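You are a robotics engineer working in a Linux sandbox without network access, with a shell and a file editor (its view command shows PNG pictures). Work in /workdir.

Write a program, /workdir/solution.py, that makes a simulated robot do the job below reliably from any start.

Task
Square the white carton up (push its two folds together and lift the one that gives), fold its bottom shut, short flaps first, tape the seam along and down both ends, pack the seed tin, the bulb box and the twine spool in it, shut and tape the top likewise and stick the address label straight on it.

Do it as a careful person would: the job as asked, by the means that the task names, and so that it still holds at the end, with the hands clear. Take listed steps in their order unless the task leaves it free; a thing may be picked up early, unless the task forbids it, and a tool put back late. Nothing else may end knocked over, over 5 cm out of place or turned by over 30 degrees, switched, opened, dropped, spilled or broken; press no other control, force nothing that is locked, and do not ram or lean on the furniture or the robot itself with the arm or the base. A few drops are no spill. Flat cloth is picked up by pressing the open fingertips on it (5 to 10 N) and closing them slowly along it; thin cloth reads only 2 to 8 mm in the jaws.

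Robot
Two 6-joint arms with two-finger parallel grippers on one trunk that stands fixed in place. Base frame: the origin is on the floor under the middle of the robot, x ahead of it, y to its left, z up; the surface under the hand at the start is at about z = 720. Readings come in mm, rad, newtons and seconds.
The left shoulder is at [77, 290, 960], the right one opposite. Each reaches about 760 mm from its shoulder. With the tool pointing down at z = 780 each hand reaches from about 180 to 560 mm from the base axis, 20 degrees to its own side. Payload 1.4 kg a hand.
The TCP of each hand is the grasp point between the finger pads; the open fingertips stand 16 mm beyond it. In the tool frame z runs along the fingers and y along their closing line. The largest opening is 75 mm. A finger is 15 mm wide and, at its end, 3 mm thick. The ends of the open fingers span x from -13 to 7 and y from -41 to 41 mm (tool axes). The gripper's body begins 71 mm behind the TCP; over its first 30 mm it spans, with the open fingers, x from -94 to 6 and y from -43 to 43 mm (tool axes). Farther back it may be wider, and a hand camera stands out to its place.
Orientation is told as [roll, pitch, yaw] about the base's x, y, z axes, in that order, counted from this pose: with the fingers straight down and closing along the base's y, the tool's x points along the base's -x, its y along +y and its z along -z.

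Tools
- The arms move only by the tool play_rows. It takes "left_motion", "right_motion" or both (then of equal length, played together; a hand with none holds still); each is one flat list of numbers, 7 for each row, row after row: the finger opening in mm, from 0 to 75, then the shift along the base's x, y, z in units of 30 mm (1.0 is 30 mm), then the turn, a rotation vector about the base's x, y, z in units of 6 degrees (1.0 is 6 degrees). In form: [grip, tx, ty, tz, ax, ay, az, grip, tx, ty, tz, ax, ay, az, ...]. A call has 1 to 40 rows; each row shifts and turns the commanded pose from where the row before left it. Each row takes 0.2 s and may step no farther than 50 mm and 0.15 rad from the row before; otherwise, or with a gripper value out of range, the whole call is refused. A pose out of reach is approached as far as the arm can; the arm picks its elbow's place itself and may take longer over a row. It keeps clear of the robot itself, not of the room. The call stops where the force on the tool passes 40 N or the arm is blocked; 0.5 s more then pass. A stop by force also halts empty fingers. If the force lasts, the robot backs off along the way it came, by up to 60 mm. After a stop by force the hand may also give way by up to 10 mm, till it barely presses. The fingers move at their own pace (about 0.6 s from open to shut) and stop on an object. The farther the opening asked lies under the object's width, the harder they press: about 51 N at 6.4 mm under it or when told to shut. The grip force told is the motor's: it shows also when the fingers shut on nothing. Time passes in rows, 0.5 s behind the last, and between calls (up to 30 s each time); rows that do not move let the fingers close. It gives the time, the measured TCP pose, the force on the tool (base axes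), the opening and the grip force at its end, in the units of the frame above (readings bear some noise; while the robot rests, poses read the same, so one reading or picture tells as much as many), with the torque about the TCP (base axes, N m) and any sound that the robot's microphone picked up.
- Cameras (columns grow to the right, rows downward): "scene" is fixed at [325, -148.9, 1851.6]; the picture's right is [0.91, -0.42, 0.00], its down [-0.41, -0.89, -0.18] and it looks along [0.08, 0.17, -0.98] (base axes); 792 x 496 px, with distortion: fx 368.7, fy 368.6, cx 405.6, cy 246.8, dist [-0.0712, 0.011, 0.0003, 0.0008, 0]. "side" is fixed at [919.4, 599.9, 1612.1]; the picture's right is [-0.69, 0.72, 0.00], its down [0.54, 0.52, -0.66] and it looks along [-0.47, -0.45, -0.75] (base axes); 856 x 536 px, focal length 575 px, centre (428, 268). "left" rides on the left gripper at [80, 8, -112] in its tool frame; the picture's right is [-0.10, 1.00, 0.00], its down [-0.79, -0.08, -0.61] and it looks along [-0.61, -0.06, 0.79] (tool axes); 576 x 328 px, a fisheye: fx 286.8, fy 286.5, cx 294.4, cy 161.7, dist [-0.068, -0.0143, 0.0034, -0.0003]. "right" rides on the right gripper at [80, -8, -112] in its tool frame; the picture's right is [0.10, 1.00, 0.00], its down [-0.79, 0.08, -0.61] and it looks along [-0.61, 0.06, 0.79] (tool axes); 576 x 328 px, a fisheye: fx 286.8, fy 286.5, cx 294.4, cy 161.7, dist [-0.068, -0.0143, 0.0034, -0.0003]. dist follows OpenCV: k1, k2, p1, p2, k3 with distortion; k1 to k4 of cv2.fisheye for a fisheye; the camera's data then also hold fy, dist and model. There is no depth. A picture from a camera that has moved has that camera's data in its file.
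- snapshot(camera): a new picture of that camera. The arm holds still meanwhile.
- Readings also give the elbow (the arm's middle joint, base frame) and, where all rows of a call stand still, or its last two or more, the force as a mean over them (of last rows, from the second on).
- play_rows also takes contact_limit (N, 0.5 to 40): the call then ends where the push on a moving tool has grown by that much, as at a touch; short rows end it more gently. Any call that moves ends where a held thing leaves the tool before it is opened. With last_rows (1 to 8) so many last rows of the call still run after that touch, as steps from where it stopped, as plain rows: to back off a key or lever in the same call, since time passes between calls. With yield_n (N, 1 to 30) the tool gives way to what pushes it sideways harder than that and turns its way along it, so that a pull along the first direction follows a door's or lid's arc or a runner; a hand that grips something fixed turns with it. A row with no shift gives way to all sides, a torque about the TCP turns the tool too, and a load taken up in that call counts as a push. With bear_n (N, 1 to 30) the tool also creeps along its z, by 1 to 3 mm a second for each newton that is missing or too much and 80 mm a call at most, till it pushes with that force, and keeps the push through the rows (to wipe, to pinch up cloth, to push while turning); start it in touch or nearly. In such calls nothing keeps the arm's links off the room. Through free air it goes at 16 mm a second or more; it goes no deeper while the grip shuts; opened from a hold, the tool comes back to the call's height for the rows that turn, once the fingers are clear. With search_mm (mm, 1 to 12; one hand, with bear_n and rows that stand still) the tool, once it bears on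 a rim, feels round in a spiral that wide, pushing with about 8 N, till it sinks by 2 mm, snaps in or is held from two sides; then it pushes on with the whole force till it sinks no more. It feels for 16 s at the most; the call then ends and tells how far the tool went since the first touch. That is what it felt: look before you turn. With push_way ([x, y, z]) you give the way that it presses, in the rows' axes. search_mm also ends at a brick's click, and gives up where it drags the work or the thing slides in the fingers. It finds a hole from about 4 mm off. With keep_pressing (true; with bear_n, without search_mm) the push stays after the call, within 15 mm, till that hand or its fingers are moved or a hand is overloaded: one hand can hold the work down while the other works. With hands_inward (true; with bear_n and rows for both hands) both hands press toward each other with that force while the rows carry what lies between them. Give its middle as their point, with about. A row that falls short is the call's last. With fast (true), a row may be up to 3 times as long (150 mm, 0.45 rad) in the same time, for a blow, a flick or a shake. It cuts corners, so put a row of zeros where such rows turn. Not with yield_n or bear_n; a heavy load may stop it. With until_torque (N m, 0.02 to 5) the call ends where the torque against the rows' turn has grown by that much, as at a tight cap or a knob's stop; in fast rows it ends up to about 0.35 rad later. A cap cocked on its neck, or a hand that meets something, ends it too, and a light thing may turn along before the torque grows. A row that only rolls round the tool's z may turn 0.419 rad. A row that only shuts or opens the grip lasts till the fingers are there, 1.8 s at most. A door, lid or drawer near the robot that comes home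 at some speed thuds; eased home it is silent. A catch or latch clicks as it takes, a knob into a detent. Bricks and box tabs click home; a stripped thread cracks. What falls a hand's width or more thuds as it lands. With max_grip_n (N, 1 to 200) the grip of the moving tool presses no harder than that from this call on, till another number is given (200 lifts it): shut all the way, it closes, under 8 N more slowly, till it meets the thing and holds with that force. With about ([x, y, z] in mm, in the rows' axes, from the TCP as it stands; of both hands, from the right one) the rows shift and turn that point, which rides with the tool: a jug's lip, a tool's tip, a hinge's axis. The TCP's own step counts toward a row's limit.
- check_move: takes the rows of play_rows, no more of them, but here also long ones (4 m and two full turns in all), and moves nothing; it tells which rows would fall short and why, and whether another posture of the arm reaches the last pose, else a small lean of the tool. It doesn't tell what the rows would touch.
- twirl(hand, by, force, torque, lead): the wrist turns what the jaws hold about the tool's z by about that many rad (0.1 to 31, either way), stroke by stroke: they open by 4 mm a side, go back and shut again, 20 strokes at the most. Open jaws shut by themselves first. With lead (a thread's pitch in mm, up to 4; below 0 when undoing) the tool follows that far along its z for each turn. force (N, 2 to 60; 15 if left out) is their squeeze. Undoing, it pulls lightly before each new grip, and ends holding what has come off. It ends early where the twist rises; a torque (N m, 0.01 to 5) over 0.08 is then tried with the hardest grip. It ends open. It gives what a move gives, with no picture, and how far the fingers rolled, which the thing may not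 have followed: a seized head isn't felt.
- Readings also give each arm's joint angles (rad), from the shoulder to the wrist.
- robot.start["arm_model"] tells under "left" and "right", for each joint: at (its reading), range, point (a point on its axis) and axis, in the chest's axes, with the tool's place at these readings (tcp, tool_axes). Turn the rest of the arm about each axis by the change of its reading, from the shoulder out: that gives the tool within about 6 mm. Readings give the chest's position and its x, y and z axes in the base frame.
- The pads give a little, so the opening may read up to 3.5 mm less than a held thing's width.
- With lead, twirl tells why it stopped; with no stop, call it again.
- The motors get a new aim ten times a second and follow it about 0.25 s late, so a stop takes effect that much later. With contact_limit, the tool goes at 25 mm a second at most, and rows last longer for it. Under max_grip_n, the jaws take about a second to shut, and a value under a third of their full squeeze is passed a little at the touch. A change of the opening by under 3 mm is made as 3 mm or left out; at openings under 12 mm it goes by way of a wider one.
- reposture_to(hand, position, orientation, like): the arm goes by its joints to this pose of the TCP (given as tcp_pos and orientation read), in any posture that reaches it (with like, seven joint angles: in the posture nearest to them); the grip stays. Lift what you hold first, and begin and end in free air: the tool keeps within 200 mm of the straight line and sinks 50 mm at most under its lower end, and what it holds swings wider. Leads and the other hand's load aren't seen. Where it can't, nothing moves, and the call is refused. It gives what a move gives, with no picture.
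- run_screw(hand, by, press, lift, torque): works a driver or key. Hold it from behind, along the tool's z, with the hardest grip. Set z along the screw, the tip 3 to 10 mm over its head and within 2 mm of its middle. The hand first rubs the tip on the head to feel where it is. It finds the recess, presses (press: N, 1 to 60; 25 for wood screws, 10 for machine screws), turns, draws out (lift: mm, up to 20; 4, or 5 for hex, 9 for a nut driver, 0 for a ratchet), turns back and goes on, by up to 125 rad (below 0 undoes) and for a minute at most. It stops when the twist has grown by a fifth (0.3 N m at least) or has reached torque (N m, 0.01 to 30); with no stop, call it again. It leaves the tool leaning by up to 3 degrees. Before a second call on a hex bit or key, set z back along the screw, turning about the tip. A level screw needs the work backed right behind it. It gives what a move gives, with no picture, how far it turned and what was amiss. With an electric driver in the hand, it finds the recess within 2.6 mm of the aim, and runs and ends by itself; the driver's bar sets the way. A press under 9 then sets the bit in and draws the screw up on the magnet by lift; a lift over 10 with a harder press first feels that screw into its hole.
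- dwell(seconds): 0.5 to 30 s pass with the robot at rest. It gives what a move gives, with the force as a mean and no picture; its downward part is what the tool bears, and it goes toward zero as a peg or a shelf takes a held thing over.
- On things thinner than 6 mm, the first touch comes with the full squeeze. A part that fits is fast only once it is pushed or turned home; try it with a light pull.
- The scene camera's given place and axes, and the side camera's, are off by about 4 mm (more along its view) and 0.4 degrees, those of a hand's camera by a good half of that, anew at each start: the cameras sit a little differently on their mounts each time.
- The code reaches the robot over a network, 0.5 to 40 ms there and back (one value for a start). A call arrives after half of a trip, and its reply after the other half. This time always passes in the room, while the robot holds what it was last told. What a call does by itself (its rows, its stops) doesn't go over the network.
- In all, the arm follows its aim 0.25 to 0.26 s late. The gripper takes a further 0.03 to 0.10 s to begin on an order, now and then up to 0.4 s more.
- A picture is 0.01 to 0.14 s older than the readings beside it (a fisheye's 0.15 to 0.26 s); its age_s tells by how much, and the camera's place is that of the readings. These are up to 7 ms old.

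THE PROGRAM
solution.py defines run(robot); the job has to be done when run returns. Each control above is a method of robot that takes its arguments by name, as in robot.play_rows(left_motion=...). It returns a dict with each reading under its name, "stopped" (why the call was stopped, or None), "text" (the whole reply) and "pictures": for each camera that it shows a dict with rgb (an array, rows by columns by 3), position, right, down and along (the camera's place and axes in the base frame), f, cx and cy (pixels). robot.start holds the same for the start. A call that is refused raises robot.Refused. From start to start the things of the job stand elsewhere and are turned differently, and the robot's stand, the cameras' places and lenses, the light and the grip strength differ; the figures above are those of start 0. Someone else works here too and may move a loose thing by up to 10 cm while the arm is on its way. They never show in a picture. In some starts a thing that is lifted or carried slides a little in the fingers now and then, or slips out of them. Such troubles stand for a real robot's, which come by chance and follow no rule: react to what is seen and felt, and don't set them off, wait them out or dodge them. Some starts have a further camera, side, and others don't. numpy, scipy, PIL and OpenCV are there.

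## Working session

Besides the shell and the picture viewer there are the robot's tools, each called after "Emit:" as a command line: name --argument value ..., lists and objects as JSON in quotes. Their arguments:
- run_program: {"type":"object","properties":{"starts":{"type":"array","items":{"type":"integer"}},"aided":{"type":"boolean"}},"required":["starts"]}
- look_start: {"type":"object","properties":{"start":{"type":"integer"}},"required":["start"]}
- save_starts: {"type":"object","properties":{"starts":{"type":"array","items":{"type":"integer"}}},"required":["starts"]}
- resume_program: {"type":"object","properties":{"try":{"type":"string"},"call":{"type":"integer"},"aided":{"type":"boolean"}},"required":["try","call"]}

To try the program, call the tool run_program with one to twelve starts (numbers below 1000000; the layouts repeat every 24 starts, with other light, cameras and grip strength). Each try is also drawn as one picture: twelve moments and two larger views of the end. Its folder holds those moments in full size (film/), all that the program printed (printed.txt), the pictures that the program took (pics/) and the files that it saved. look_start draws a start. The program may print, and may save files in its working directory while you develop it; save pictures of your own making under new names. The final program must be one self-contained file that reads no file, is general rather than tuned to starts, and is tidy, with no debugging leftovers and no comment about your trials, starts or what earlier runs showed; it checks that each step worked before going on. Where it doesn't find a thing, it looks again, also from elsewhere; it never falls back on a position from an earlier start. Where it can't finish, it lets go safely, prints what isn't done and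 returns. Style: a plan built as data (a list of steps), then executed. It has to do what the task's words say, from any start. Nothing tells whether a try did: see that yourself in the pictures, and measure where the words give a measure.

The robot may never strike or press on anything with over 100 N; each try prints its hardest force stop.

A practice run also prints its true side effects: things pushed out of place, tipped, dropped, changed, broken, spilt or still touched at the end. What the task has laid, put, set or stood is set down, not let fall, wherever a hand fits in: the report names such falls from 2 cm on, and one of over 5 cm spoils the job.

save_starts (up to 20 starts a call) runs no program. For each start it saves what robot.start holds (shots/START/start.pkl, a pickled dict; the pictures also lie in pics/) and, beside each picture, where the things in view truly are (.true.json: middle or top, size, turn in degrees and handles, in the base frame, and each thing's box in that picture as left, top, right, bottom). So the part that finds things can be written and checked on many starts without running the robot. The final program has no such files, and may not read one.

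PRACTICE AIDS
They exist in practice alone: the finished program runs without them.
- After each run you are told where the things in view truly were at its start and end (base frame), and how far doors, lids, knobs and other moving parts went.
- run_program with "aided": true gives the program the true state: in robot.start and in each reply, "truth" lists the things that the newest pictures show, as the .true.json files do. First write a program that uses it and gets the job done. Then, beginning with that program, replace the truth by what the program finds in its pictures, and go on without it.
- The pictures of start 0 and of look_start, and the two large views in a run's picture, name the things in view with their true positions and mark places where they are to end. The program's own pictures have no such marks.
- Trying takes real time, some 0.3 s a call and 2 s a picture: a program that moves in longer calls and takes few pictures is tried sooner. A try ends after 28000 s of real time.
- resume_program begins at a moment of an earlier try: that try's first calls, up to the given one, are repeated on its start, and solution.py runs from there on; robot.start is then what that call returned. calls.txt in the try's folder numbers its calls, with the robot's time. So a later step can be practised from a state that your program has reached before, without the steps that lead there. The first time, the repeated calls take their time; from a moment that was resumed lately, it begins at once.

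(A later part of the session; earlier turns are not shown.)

View /workdir/v/a.png

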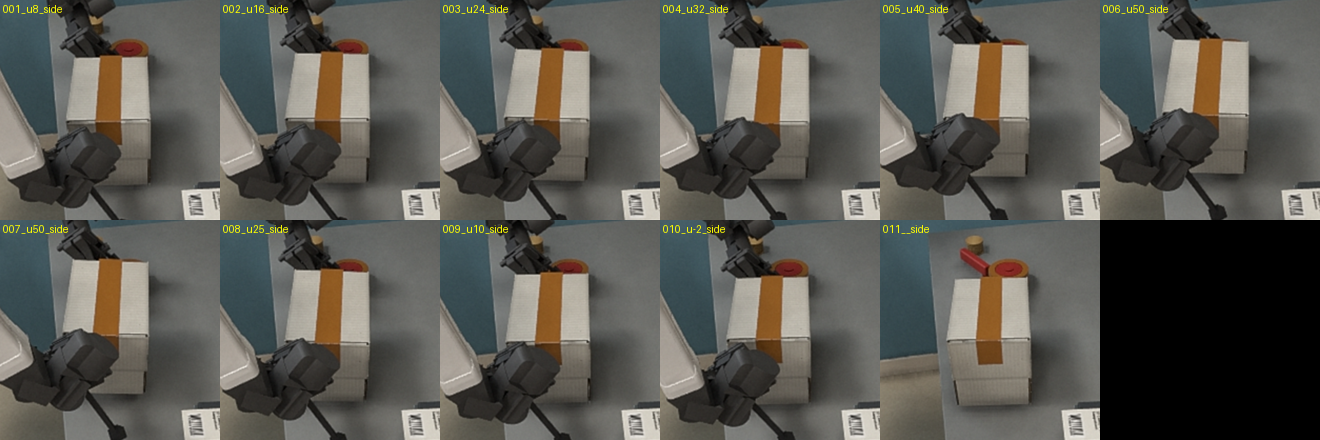

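```bash
cd /workdir; ls dev dev/src; wc -l dev/src/*.py dev/*.py
```

```text
dev:
build.py
cam.py
common.py
dry.py
e1.py
e10.py
e11.py
e12.py
e13.py
e14.py
e15.py
e16.py
e17.py
e18.py
e19.py
e2.py
e20.py
e21.py
e22.py
e3.py
e4.py
e5.py
e6.py
e7.py
e8.py
e9.py
e_loosen.py
fiterr.py
fiterr2.py
fitkp.py
gunsearch.py
harness.py
kin.py
kin0.py
l.sh
lay.py
m.py
ov.py
pnp.py
pnp2.py
probe_calib.py
s2.py
s3.py
s4.py
s5.py
s6.py
s7.py
s8.py
shp.py
sol.py
sq_ok.py
src
t1.py
t2.py
t_flat.py
views.py

dev/src:
00_head.py
10_camera.py
15_shapes.py
20_arm.py
30_flat.py
50_job.py
    94 dev/src/00_head.py
    60 dev/src/10_camera.py
    86 dev/src/15_shapes.py
   259 dev/src/20_arm.py
   126 dev/src/30_flat.py
    43 dev/src/50_job.py
    13 dev/build.py
    32 dev/cam.py
    25 dev/common.py
    22 dev/dry.py
    44 dev/e1.py
    11 dev/e10.py
    19 dev/e11.py
    29 dev/e12.py
    51 dev/e13.py
    44 dev/e14.py
    51 dev/e15.py
    36 dev/e16.py
    19 dev/e17.py
    31 dev/e18.py
    27 dev/e19.py
    23 dev/e2.py
    19 dev/e20.py
    13 dev/e21.py
    14 dev/e22.py
    32 dev/e3.py
    20 dev/e4.py
    56 dev/e5.py
    10 dev/e6.py
    27 dev/e7.py
    10 dev/e8.py
    15 dev/e9.py
    25 dev/e_loosen.py
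    26 dev/fiterr.py
    27 dev/fiterr2.py
    30 dev/fitkp.py
    19 dev/gunsearch.py
    73 dev/harness.py
    38 dev/kin.py
    18 dev/kin0.py
    22 dev/lay.py
    14 dev/m.py
     6 dev/ov.py
    68 dev/pnp.py
    47 dev/pnp2.py
    88 dev/probe_calib.py
    38 dev/s2.py
    31 dev/s3.py
     9 dev/s4.py
    18 dev/s5.py
    18 dev/s6.py
    27 dev/s7.py
    19 dev/s8.py
    18 dev/shp.py
   678 dev/sol.py
    12 dev/sq_ok.py
    10 dev/t1.py
    10 dev/t2.py
     9 dev/t_flat.py
    29 dev/views.py
  2788 total
```

```bash
cd /workdir; cat dev/src/00_head.py dev/src/10_camera.py dev/src/15_shapes.py
```

```text
"""Set up a flat carton, pack it, tape it shut and label it, with two soft-jointed arms.

Lengths are in mm and angles in degrees (joint angles in rad). A pose is a 4 x 4 matrix.
"""
import time
from collections import namedtuple

import cv2
import numpy as np
from scipy import ndimage
from scipy.optimize import least_squares
from scipy.spatial.distance import cdist
from scipy.spatial.transform import Rotation

TABLE = 720.0
X, Y, Z = np.eye(3)
inverse = np.linalg.inv
norm = np.linalg.norm


class Failed(Exception):
    """A step did not work."""


# ---------------------------------------------------------------- geometry

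def unit(vector):
    vector = np.asarray(vector, float)
    return vector / (norm(vector, axis=-1, keepdims=True) + 1e-12)


def wrap(angle, period=360.0):
    return (angle + period / 2) % period - period / 2


def sin(angle):
    return np.sin(np.radians(angle))


def cos(angle):
    return np.cos(np.radians(angle))


def bearing(vector):
    return np.degrees(np.arctan2(vector[1], vector[0]))


def shift(x=0.0, y=0.0, z=0.0):
    pose = np.eye(4)
    pose[:3, 3] = x, y, z
    return pose


def rx(angle):
    c, s = cos(angle), sin(angle)
    return np.array([[1, 0, 0, 0], [0, c, -s, 0], [0, s, c, 0], [0, 0, 0, 1.0]])


def ry(angle):
    c, s = cos(angle), sin(angle)
    return np.array([[c, 0, s, 0], [0, 1, 0, 0], [-s, 0, c, 0], [0, 0, 0, 1.0]])


def rz(angle):
    c, s = cos(angle), sin(angle)
    return np.array([[c, -s, 0, 0], [s, c, 0, 0], [0, 0, 1, 0], [0, 0, 0, 1.0]])


def twist(six):
    """The pose made of a shift and a rotation vector."""
    pose = shift(*six[:3])
    pose[:3, :3] = cv2.Rodrigues(np.radians(np.asarray(six[3:], float)))[0]
    return pose


def nudged(pose, six):
    """The pose shifted, and turned about its own origin, in the base's axes."""
    result = shift(*(pose[:3, 3] + six[:3]))
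    result[:3, :3] = twist(six)[:3, :3] @ pose[:3, :3]
    return result


def difference(start, end):
    """The six numbers that nudge one pose onto the other."""
    turn = Rotation.from_matrix(end[:3, :3] @ start[:3, :3].T).as_rotvec(degrees=True)
    return np.r_[end[:3, 3] - start[:3, 3], turn]


def carry(pose, points):
    return np.asarray(points, float) @ pose[:3, :3].T + pose[:3, 3]


def on_table(x, y, yaw):
    return shift(x, y, TABLE) @ rz(yaw)
# ---------------------------------------------------------------- pictures

class Picture:
    """An image together with its camera's lens and pose."""

    def __init__(self, data, pose=None):
        self.rgb = np.asarray(data["rgb"], np.uint8)
        self.grey = cv2.GaussianBlur(self.rgb.astype(np.float32).mean(2), (0, 0), 0.7)
        self.focal = np.array([data["f"], data.get("fy", data["f"])])
        self.centre = np.array([data["cx"], data["cy"]])
        self.fisheye = data.get("model") == "fisheye"
        self.dist = np.r_[data.get("dist", []), np.zeros(5)]
        self.usable = np.ones(self.grey.shape, np.uint8)
        if pose is None:
            pose = np.eye(4)
            pose[:3] = np.stack([data[key] for key in ("right", "down", "along", "position")], 1)
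        self.pose = pose

    def project(self, points, pose=None):
        x, y, z = np.moveaxis(carry(inverse(self.pose if pose is None else pose), points), -1, 0)
        k = self.dist
        if self.fisheye:
            radius = np.maximum(np.hypot(x, y), 1e-9)
            angle = np.minimum(np.arctan2(radius, z), 1.6)
            gain = angle * np.polyval([k[3], k[2], k[1], k[0], 1], angle ** 2) / radius
            u, v = x * gain, y * gain
        else:
            x, y = x / np.maximum(z, 1), y / np.maximum(z, 1)
            r2 = x * x + y * y
            gain = np.polyval([k[4], k[1], k[0], 1], r2)
            u = x * gain + 2 * k[2] * x * y + k[3] * (r2 + 2 * x * x)
            v = y * gain + 2 * k[3] * x * y + k[2] * (r2 + 2 * y * y)
        return np.stack([u, v], -1) * self.focal + self.centre

    def colours(self, points):
        """The colours seen at a grid of points; black where the picture has none."""
        pixels = self.project(points).astype(np.float32)
        seen = cv2.remap(self.usable, pixels, None, cv2.INTER_NEAREST)
        return cv2.remap(self.rgb, pixels, None, cv2.INTER_LINEAR) * seen[..., None]

    def profiles(self, points, along, outward, reach, pose=None, image=None):
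        """Brightness across edges, in quarter-pixel steps, with its pixels and normals."""
        middle = self.project(points, pose)
        tangent = unit(self.project(points + along, pose) - middle)
        normal = tangent[:, ::-1] * [1, -1]
        normal *= np.sign(((self.project(points + outward, pose) - middle) * normal).sum(1))[:, None]
        pixels = middle[:, None] + normal[:, None] * np.arange(-reach, reach + 0.01, 0.25)[:, None]
        image = self.grey if image is None else image
        values = np.mean([read_at(image, pixels + step * tangent[:, None]) for step in (-2.4, -0.8, 0.8, 2.4)], 0)
        return values, pixels, normal, read_at(self.usable, pixels, 0).min(1) > 0


def read_at(image, pixels, order=1):
    return ndimage.map_coordinates(image, [pixels[..., 1], pixels[..., 0]], order=order)


def grid(pose, xs, ys):
    """Points in the pose's xy plane, as rows along x."""
    x, y = np.meshgrid(xs, ys)
    return carry(pose, np.stack([x, y, np.zeros_like(x)], -1))
# ---------------------------------------------------------------- shapes

Block = namedtuple("Block", "pose half")


def block(pose, xs, ys, zs):
    """The block that spans these ranges in the pose's frame."""
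    spans = np.array([xs, ys, zs], float)
    return Block(pose @ shift(*spans.mean(1)), abs(spans[:, 1] - spans[:, 0]) / 2)


def beads(start, end, count):
    """Balls (x, y, z, radius) in a row."""
    return np.linspace(start, end, count)


def moved(pose, balls):
    return np.c_[carry(pose, balls[:, :3]), balls[:, 3]]


def gap(balls, blocks):
    """The least distance between balls and blocks."""
    least = 999.0
    for pose, half in blocks:
        beyond = abs((balls[:, :3] - pose[:3, 3]) @ pose[:3, :3]) - half
        least = min(least, (norm(beyond.clip(0), axis=1) + beyond.max(1).clip(None, 0) - balls[:, 3]).min())
    return least


def apart(balls, others):
    return (cdist(balls[:, :3], others[:, :3]) - balls[:, 3:] - others[:, 3]).min()


def hand_shape(opening):
    """The hand as balls in the tool frame."""
    parts = [beads((-44, 0, -112, 33), (-44, 0, -166, 36), 3), beads((-10, 0, -121, 7), (70, 0, -121, 8), 6),
             beads((87, -8, -121, 14), (87, 8, -121, 14), 2)]
    parts += [beads((-80, y, z, 15), (-8, y, z, 15), 5) for y in (-30, 0, 30) for z in (-72, -90)]
    for s in (1, -1):
        parts.append(beads((-58, s * (58 - opening / 3), -76, 7), (-30, s * (58 - opening / 3), -76, 7), 3))
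        for edge in ([(3, 14, 2), (3, 4, 3), (3, -8, 3), (1, -22, 5), (-3, -40, 9), (-6, -56, 12)],
                     [(-3, 14, 2), (-10, 6, 3), (-21, -9, 3), (-31, -27, 6), (-42, -45, 9), (-60, -56, 12)]):
            parts.append([(x, s * (opening / 2 + r), z, r) for x, z, r in edge])
    return np.vstack(parts)


LENGTH, WIDTH, HEIGHT, FLAP = 213.0, 153.0, 101.0, 75.5
FAR, LEFT, NEAR, RIGHT = range(4)


class Carton(namedtuple("Carton", "pose corner flaps", defaults=(90.0, (0.0,) * 8))):
    """The opened carton: its middle (x along the seam, z toward the end in work), a corner's angle, its flaps' angles.

    The sides are numbered round z from +x; flaps 0 to 3 are at the end in work, 4 to 7 at the other.
    """

    def wall(self, side):
        """The middle of a wall, x outward."""
        frame = self.pose @ rz(180 * (side // 2))
        if side % 2:
            return frame @ rz(self.corner) @ shift(WIDTH / 2) @ rz(90 - self.corner)
        return frame @ shift(LENGTH / 2) @ rz(self.corner - 90)

    def flap(self, index, angle=None):
        """The middle of a flap's crease, x out of its outer face, z toward its edge."""
        angle = self.flaps[index] if angle is None else angle
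        return self.wall(index % 4) @ rx(180 * (index // 4)) @ shift(z=HEIGHT / 2 - 3.5 * (1 - index % 2)) @ ry(-angle)

    @property
    def seam(self):
        return self.pose @ shift(z=HEIGHT / 2)

    def panels(self):
        """The eight flaps and the four walls as blocks."""
        spans = [np.array([-0.5, 0.5]) * size for size in (WIDTH, LENGTH) * 4]
        return ([block(self.flap(i), (-1.5, 1.5), spans[i] + [4, -4], (0, FLAP)) for i in range(8)]
                + [block(self.wall(i), (-1.5, 1.5), spans[i], (-HEIGHT / 2, HEIGHT / 2)) for i in range(4)])


# The tape gun's frame: in the middle of its roller, x from the handle to the nose, y toward the roll,
# z along the roller (up, as the gun lies).
ROLLER, HANDLE, HUB = 12.0, 33.3, np.array([-105.0, 58.0, 0.0])
GUN_SHAPE = np.vstack(
    [beads((-280, HANDLE, 0, 17), (-170, HANDLE, 0, 17), 7), [(*HUB, 30)]]
    + [beads((0, 0, z, 12), (-60, 25, z, 12), 5) for z in (-17, 0, 17)]
    + [[(*HUB + [41 * cos(a), 41 * sin(a), z], 14) for a in range(0, 360, 30)] for z in (-15, 15)])
```

```bash
cd /workdir; cat dev/src/20_arm.py
```

```text
# ---------------------------------------------------------------- arms

JOINT_LOW = np.array([-2.583, -1.536, 0.035, -1.536, 0.035, -2.059])
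JOINT_HIGH = np.array([3.019, 2.059, 3.054, 1.536, 3.107, 2.059])
UPPER_ARM, FOREARM, ELBOW_KINK = 264.0, np.hypot(245, 60), np.arctan2(60, 245)
FLANGE = shift(166.3, 0, -44) @ ry(90)
STIFFNESS = np.array([80.0, 80, 80, 10, 10, 10])          # of the motors, N m / rad
GIVE = np.radians([0.07, 0.07, 0.08, 0.55, 0.55, 0.55])   # behind the motors, rad / N m
BACKLASH = np.radians([0.15, 0, 0, 0, 0.1, 0.12])
FRICTION = np.radians([0.33, 1.35, 1.1, 1.35, 1.1, 0.75])  # how far each joint stays behind its command
LEAD = np.array([0, 0, 0, 0.7, 0.4, 0.4])                 # rows by which the wrist trails the other joints
FINGERTIP = 16.0
PARKED = np.array([-1.0, -0.25, 1.95, 0.95, 1.57, 0.0])


def tool(tip, heading=0.0, tilt=0.0, roll=0.0):
    """The hand with its fingertips at a point, tilted from upright to point toward a heading."""
    return shift(*tip) @ rz(heading) @ ry(-tilt) @ rz(roll) @ ry(180) @ shift(z=-FINGERTIP)


# What an arm does in one leg: where to (a pose or joint angles), the finger opening, the push at the end.
Order = namedtuple("Order", "to grip push", defaults=(None, None, (0, 0, 0)))


class Arm:
    """One arm: its kinematics, its errors as calibrated, and what it was last told."""

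    def __init__(self, name, side):
        self.name, self.side = name, side
        self.base = np.array([60, 300 * side, 960.0])
        self.mount = shift(79.55, 7.75 * side, -112) @ rz(5.6 * side) @ ry(-37.8) @ rz(90)
        self.errors = np.zeros(15)      # joint zeros, the base's place, the camera's mount
        self.friction = FRICTION
        self.droop = np.radians([0.0, 0.15, 0.25, 0.0, 0.0, 0.0])
        self.load = (0.0, np.zeros(3))  # weight in N and its place in the tool frame
        self.held = np.zeros((0, 4))    # the shape of what the hand holds
        self.point = Z * FINGERTIP      # where pushes act, in the tool frame
        self.push = np.zeros(3)
        self.grip = 75.0
        self.way = np.zeros(6)          # the direction in which each joint last moved
        self.aim = self.sent = self.joints = self.width = self.force = None

    def links(self, q):
        """The frames of the six joints and of the tool."""
        a, s = np.degrees(q), self.side
        frames = [shift(*self.base) @ rz(-s * a[0])]
        for step in (shift(20) @ ry(a[1]), shift(z=UPPER_ARM) @ ry(a[2] - 90), shift(245, 0, 60) @ ry(a[3]),
                     shift(74) @ rz(s * (a[4] - 90)), rx(-s * a[5]), FLANGE):
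            frames.append(frames[-1] @ step)
        return frames

    def solve(self, pose):
        """Nominal joint angles for a pose, and their margin to the limits (negative: out of reach)."""
        wrist = carry(pose, [-44, 0, -166.3]) - self.base
        yaw = bearing(wrist)
        fingers = (rz(-yaw) @ pose)[:3, 2]
        pitch = np.radians(wrap(bearing([fingers[0], -fingers[2]]) - 60) + 60)
        swing = np.arcsin(np.clip(fingers[1], -1, 1))
        out, up = norm(wrist[:2]) - 20 - 74 * np.cos(pitch), wrist[2] + 74 * np.sin(pitch)
        bend = (out ** 2 + up ** 2 - UPPER_ARM ** 2 - FOREARM ** 2) / (2 * UPPER_ARM * FOREARM)
        elbow = np.arccos(np.clip(bend, -1, 0.995))
        shoulder = np.arctan2(out, up) - np.arctan2(FOREARM * np.sin(elbow), UPPER_ARM + FOREARM * np.cos(elbow))
        rest = (rz(yaw) @ ry(np.degrees(pitch)) @ rz(np.degrees(swing))).T @ pose @ ry(-90)
        q = np.array([-self.side * np.radians(yaw), shoulder, elbow + ELBOW_KINK,
                      pitch + np.pi / 2 - shoulder - elbow - ELBOW_KINK, np.pi / 2 + self.side * swing,
                      -self.side * np.arctan2(rest[2, 1], rest[1, 1])])
        return q, min((q - JOINT_LOW).min(), (JOINT_HIGH - q).min(), 2 * (0.98 - bend))

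    def jacobian(self, frames, point):
        """How a point of the tool moves with each joint, in m / rad."""
        axes = np.array([-self.side * frames[0][:3, 2], frames[1][:3, 1], frames[2][:3, 1], frames[3][:3, 1],
                         self.side * frames[4][:3, 2], -self.side * frames[5][:3, 0]])
        return np.cross(axes, point - np.array([frame[:3, 3] for frame in frames[:6]])) / 1000

    def load_torque(self, frames):
        return -self.load[0] * self.jacobian(frames, carry(frames[6], self.load[1]))[:, 2]

    def sag(self, q):
        """How far gravity bends each joint beyond its motor's reading."""
        frames = self.links(q)
        torque = self.load_torque(frames)
        for weight, link, place in ((12, 2, (0, 0, 0)), (6, 3, (0, 0, 0)), (5, 4, (0, 0, 0)), (7, 6, (-40, 0, -105))):
            torque[:link] -= weight * self.jacobian(frames, carry(frames[link], place))[:link, 2]
        return torque * GIVE

    def true_pose(self, bent, errors=None):
        errors = self.errors if errors is None else errors
        return shift(*errors[6:9]) @ self.links(bent + np.radians(errors[:6]))[6]

    def camera_pose(self, bent, errors=None):
        errors = self.errors if errors is None else errors
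        return self.true_pose(bent, errors) @ nudged(self.mount, errors[9:15])

    def joints_for(self, pose):
        """The motor angles that truly bring the tool to a pose, and their margin."""
        q, margin = self.solve(shift(*-self.errors[6:9]) @ pose)
        q = q - np.radians(self.errors[:6]) - self.sag(q)
        return q, min(margin + 0.1, (q - JOINT_LOW).min(), (JOINT_HIGH - q).min(), q[2] - ELBOW_KINK - 0.2)

    def shape(self, q, opening):
        """The forearm, the wrist and the hand as balls."""
        frames = [shift(*self.errors[6:9]) @ frame for frame in self.links(q + np.radians(self.errors[:6]))]
        return np.vstack([moved(frames[2], beads((0, 0, 0, 50), (0, 0, 0, 50), 1)),
                          moved(frames[2], beads((40, 0, 55, 38), (245, 0, 60, 38), 6)),
                          moved(frames[4], beads((0, 0, 0, 35), (0, 0, 60, 33), 2)),
                          moved(self.true_pose(q + self.sag(q)), np.vstack([hand_shape(opening), self.held]))])

    @property
    def bent(self):
        return self.joints + self.sag(self.joints) - BACKLASH * self.way

    @property
    def pose(self):
        """Where the tool is."""
        return self.true_pose(self.bent)

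    @property
    def goal(self):
        """Where the tool was last sent."""
        return self.true_pose(self.aim + self.sag(self.aim))

    @property
    def tip(self):
        return carry(self.pose, self.point)

    @property
    def lag(self):
        """How far the fingertips are held back from their goal."""
        return carry(self.goal, self.point) - self.tip

    def leg(self, start, target, count):
        """Joint angles along a straight leg to a pose, or to other joint angles."""
        parts = np.arange(1, count + 1) / count
        if target.ndim == 1:
            return [start + (target - start) * part for part in parts]
        origin = self.true_pose(start + self.sag(start))
        whole = difference(origin, target)
        path = [self.joints_for(nudged(origin, whole * part)) for part in parts]
        if min(margin for _, margin in path) < -0.12:
            raise Failed(f"the {self.name} hand cannot reach {target[:3, 3].round()}")
        return [q for q, _ in path]

    def command(self, q, way, push):
        """The pose to ask for so that the joints, against friction and load, come to q and give a push."""
        frames = self.links(q)
        torque = self.jacobian(frames, carry(frames[6], self.point)) @ push - self.load_torque(frames)
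        q = q + self.friction * way - self.droop + torque / STIFFNESS
        return self.links(np.clip(q, JOINT_LOW + 0.01, JOINT_HIGH - 0.01))[6]

    def follow(self, order, count):
        """Commands for one leg; the first only takes up the friction."""
        path = np.array([self.aim] + self.leg(self.aim, self.aim if order.to is None else order.to, count))
        pushes = np.linspace(self.push, self.push if order.to is None else order.push, count + 1)
        steps = np.diff(path, axis=0)
        commands = []
        for q, came, goes, push in zip(path, [steps[0], *steps], [0, *steps[1:], 0], pushes):
            self.way = np.clip(self.way + came / np.radians(0.15), -1, 1)
            commands.append(self.command(q + LEAD * goes, self.way, push))
        self.aim, self.push = path[-1], pushes[-1]
        self.grip = self.grip if order.grip is None else float(order.grip)
        return commands

    def learn(self):
        """Correct the friction figures by what the joints lack of their aim, and set out for the rest."""
        lack = np.clip(self.aim - self.joints, -0.015, 0.015)
        lack *= abs(lack) > 0.0015
        self.friction = np.clip(self.friction + lack * self.way / 2, 0.4 * FRICTION, 1.6 * FRICTION)
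        self.droop = np.clip(self.droop - lack * abs(self.way) / 2, -0.012, 0.015)
        self.way = np.where(lack, np.sign(lack), self.way)

    def duration(self, order, speed):
        """The rows that a leg needs."""
        rows = 0 if order.grip is None else abs(order.grip - self.grip) / 25
        if order.to is not None:
            whole = difference(self.goal, order.to if order.to.ndim == 2 else self.true_pose(order.to))
            rows = max(rows, max(norm(whole[:3]), 3 * norm(whole[3:])) / (0.2 * speed))
        return int(np.ceil(rows))


class Rig:
    """Both arms and the cameras."""

    def __init__(self, robot):
        self.robot = robot
        self.left, self.right = self.arms = Arm("left", 1), Arm("right", -1)
        self.read(robot.start)
        for arm in self.arms:
            arm.aim, arm.sent = arm.joints, arm.links(arm.joints)[6]

    def read(self, reply):
        for arm in self.arms:
            arm.joints = np.delete(reply[arm.name + "_joint angles"], 2)
            arm.width = reply[arm.name + "_width"]
            arm.force = np.array(reply[arm.name + "_ft_force"])
        return reply["stopped"] or ("out of reach" if "out of reach" in reply["text"] else None)

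    def wait(self, seconds=0.5):
        self.read(self.robot.dwell(seconds=seconds))

    def anchor(self, arm, q):
        """Send the arm to joint angles by an absolute order, so that its command is known."""
        pose = arm.links(q)[6]
        angles = Rotation.from_matrix((pose @ ry(180))[:3, :3]).as_euler("xyz")
        self.read(self.robot.reposture_to(hand=arm.name, position=pose[:3, 3].tolist(), orientation=angles.tolist(),
                                          like=np.insert(q, 2, 0).tolist()))
        arm.aim, arm.sent, arm.way, arm.push = q, pose, np.zeros(6), np.zeros(3)

    def move(self, *legs, speed=150.0, **options):
        """Play legs one after another.

        A leg maps arms to an Order or just its target, and may set its own "speed" in mm/s or least "rows".
        """
        moving = [arm for arm in self.arms if any(arm in leg for leg in legs)]
        rows = [row for leg in legs for row in self.rows(moving, leg, leg.get("speed", speed))]
        for first in range(0, len(rows), 40):
            motions = {arm.name + "_motion": [float(v) for row in rows[first:first + 40] for v in row[i]]
                       for i, arm in enumerate(moving)}
            stopped = self.read(self.robot.play_rows(**motions, **options))
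            if stopped:
                for arm in moving:
                    self.anchor(arm, arm.joints)
                raise Failed(f"a move was stopped ({stopped})")

    @staticmethod
    def rows(moving, leg, speed):
        """The rows of one leg, with the arms' aims brought up to date."""
        orders = [leg.get(arm, Order()) for arm in moving]
        orders = [order if isinstance(order, Order) else Order(order) for order in orders]
        count = max(leg.get("rows", 1), *(arm.duration(order, speed) for arm, order in zip(moving, orders)))
        rows = []
        for index, poses in enumerate(zip(*(arm.follow(order, count) for arm, order in zip(moving, orders)))):
            steps = np.array([difference(arm.sent, pose) for arm, pose in zip(moving, poses)])
            size = max(norm(steps[:, :3], axis=1).max() / 49, norm(steps[:, 3:], axis=1).max() / 8.5)
            if index or size > 0.15:
                parts = int(size) + 1
                rows += [[np.r_[arm.grip, step[:3] / 30, step[3:] / 6]
                          for arm, step in zip(moving, steps / parts)]] * parts
                for arm, pose in zip(moving, poses):
                    arm.sent = pose
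        return rows

    def settle(self, *arms, within=1.2):
        """Bring hands that hang in free air closer to their goals."""
        for _ in range(4):
            off = [arm for arm in arms if norm(arm.lag) > within]
            if off:
                self.wait()
                for arm in off:
                    arm.learn()
                self.move({arm: Order() for arm in off})

    def scene(self):
        return Picture(self.robot.snapshot(camera="scene")["pictures"]["scene"])

    def glance(self, *arms):
        """Pictures from hand cameras, once the arms have come to rest."""
        self.wait()
        return [Picture(self.robot.snapshot(camera=arm.name)["pictures"][arm.name], arm.camera_pose(arm.bent))
                for arm in arms]
```

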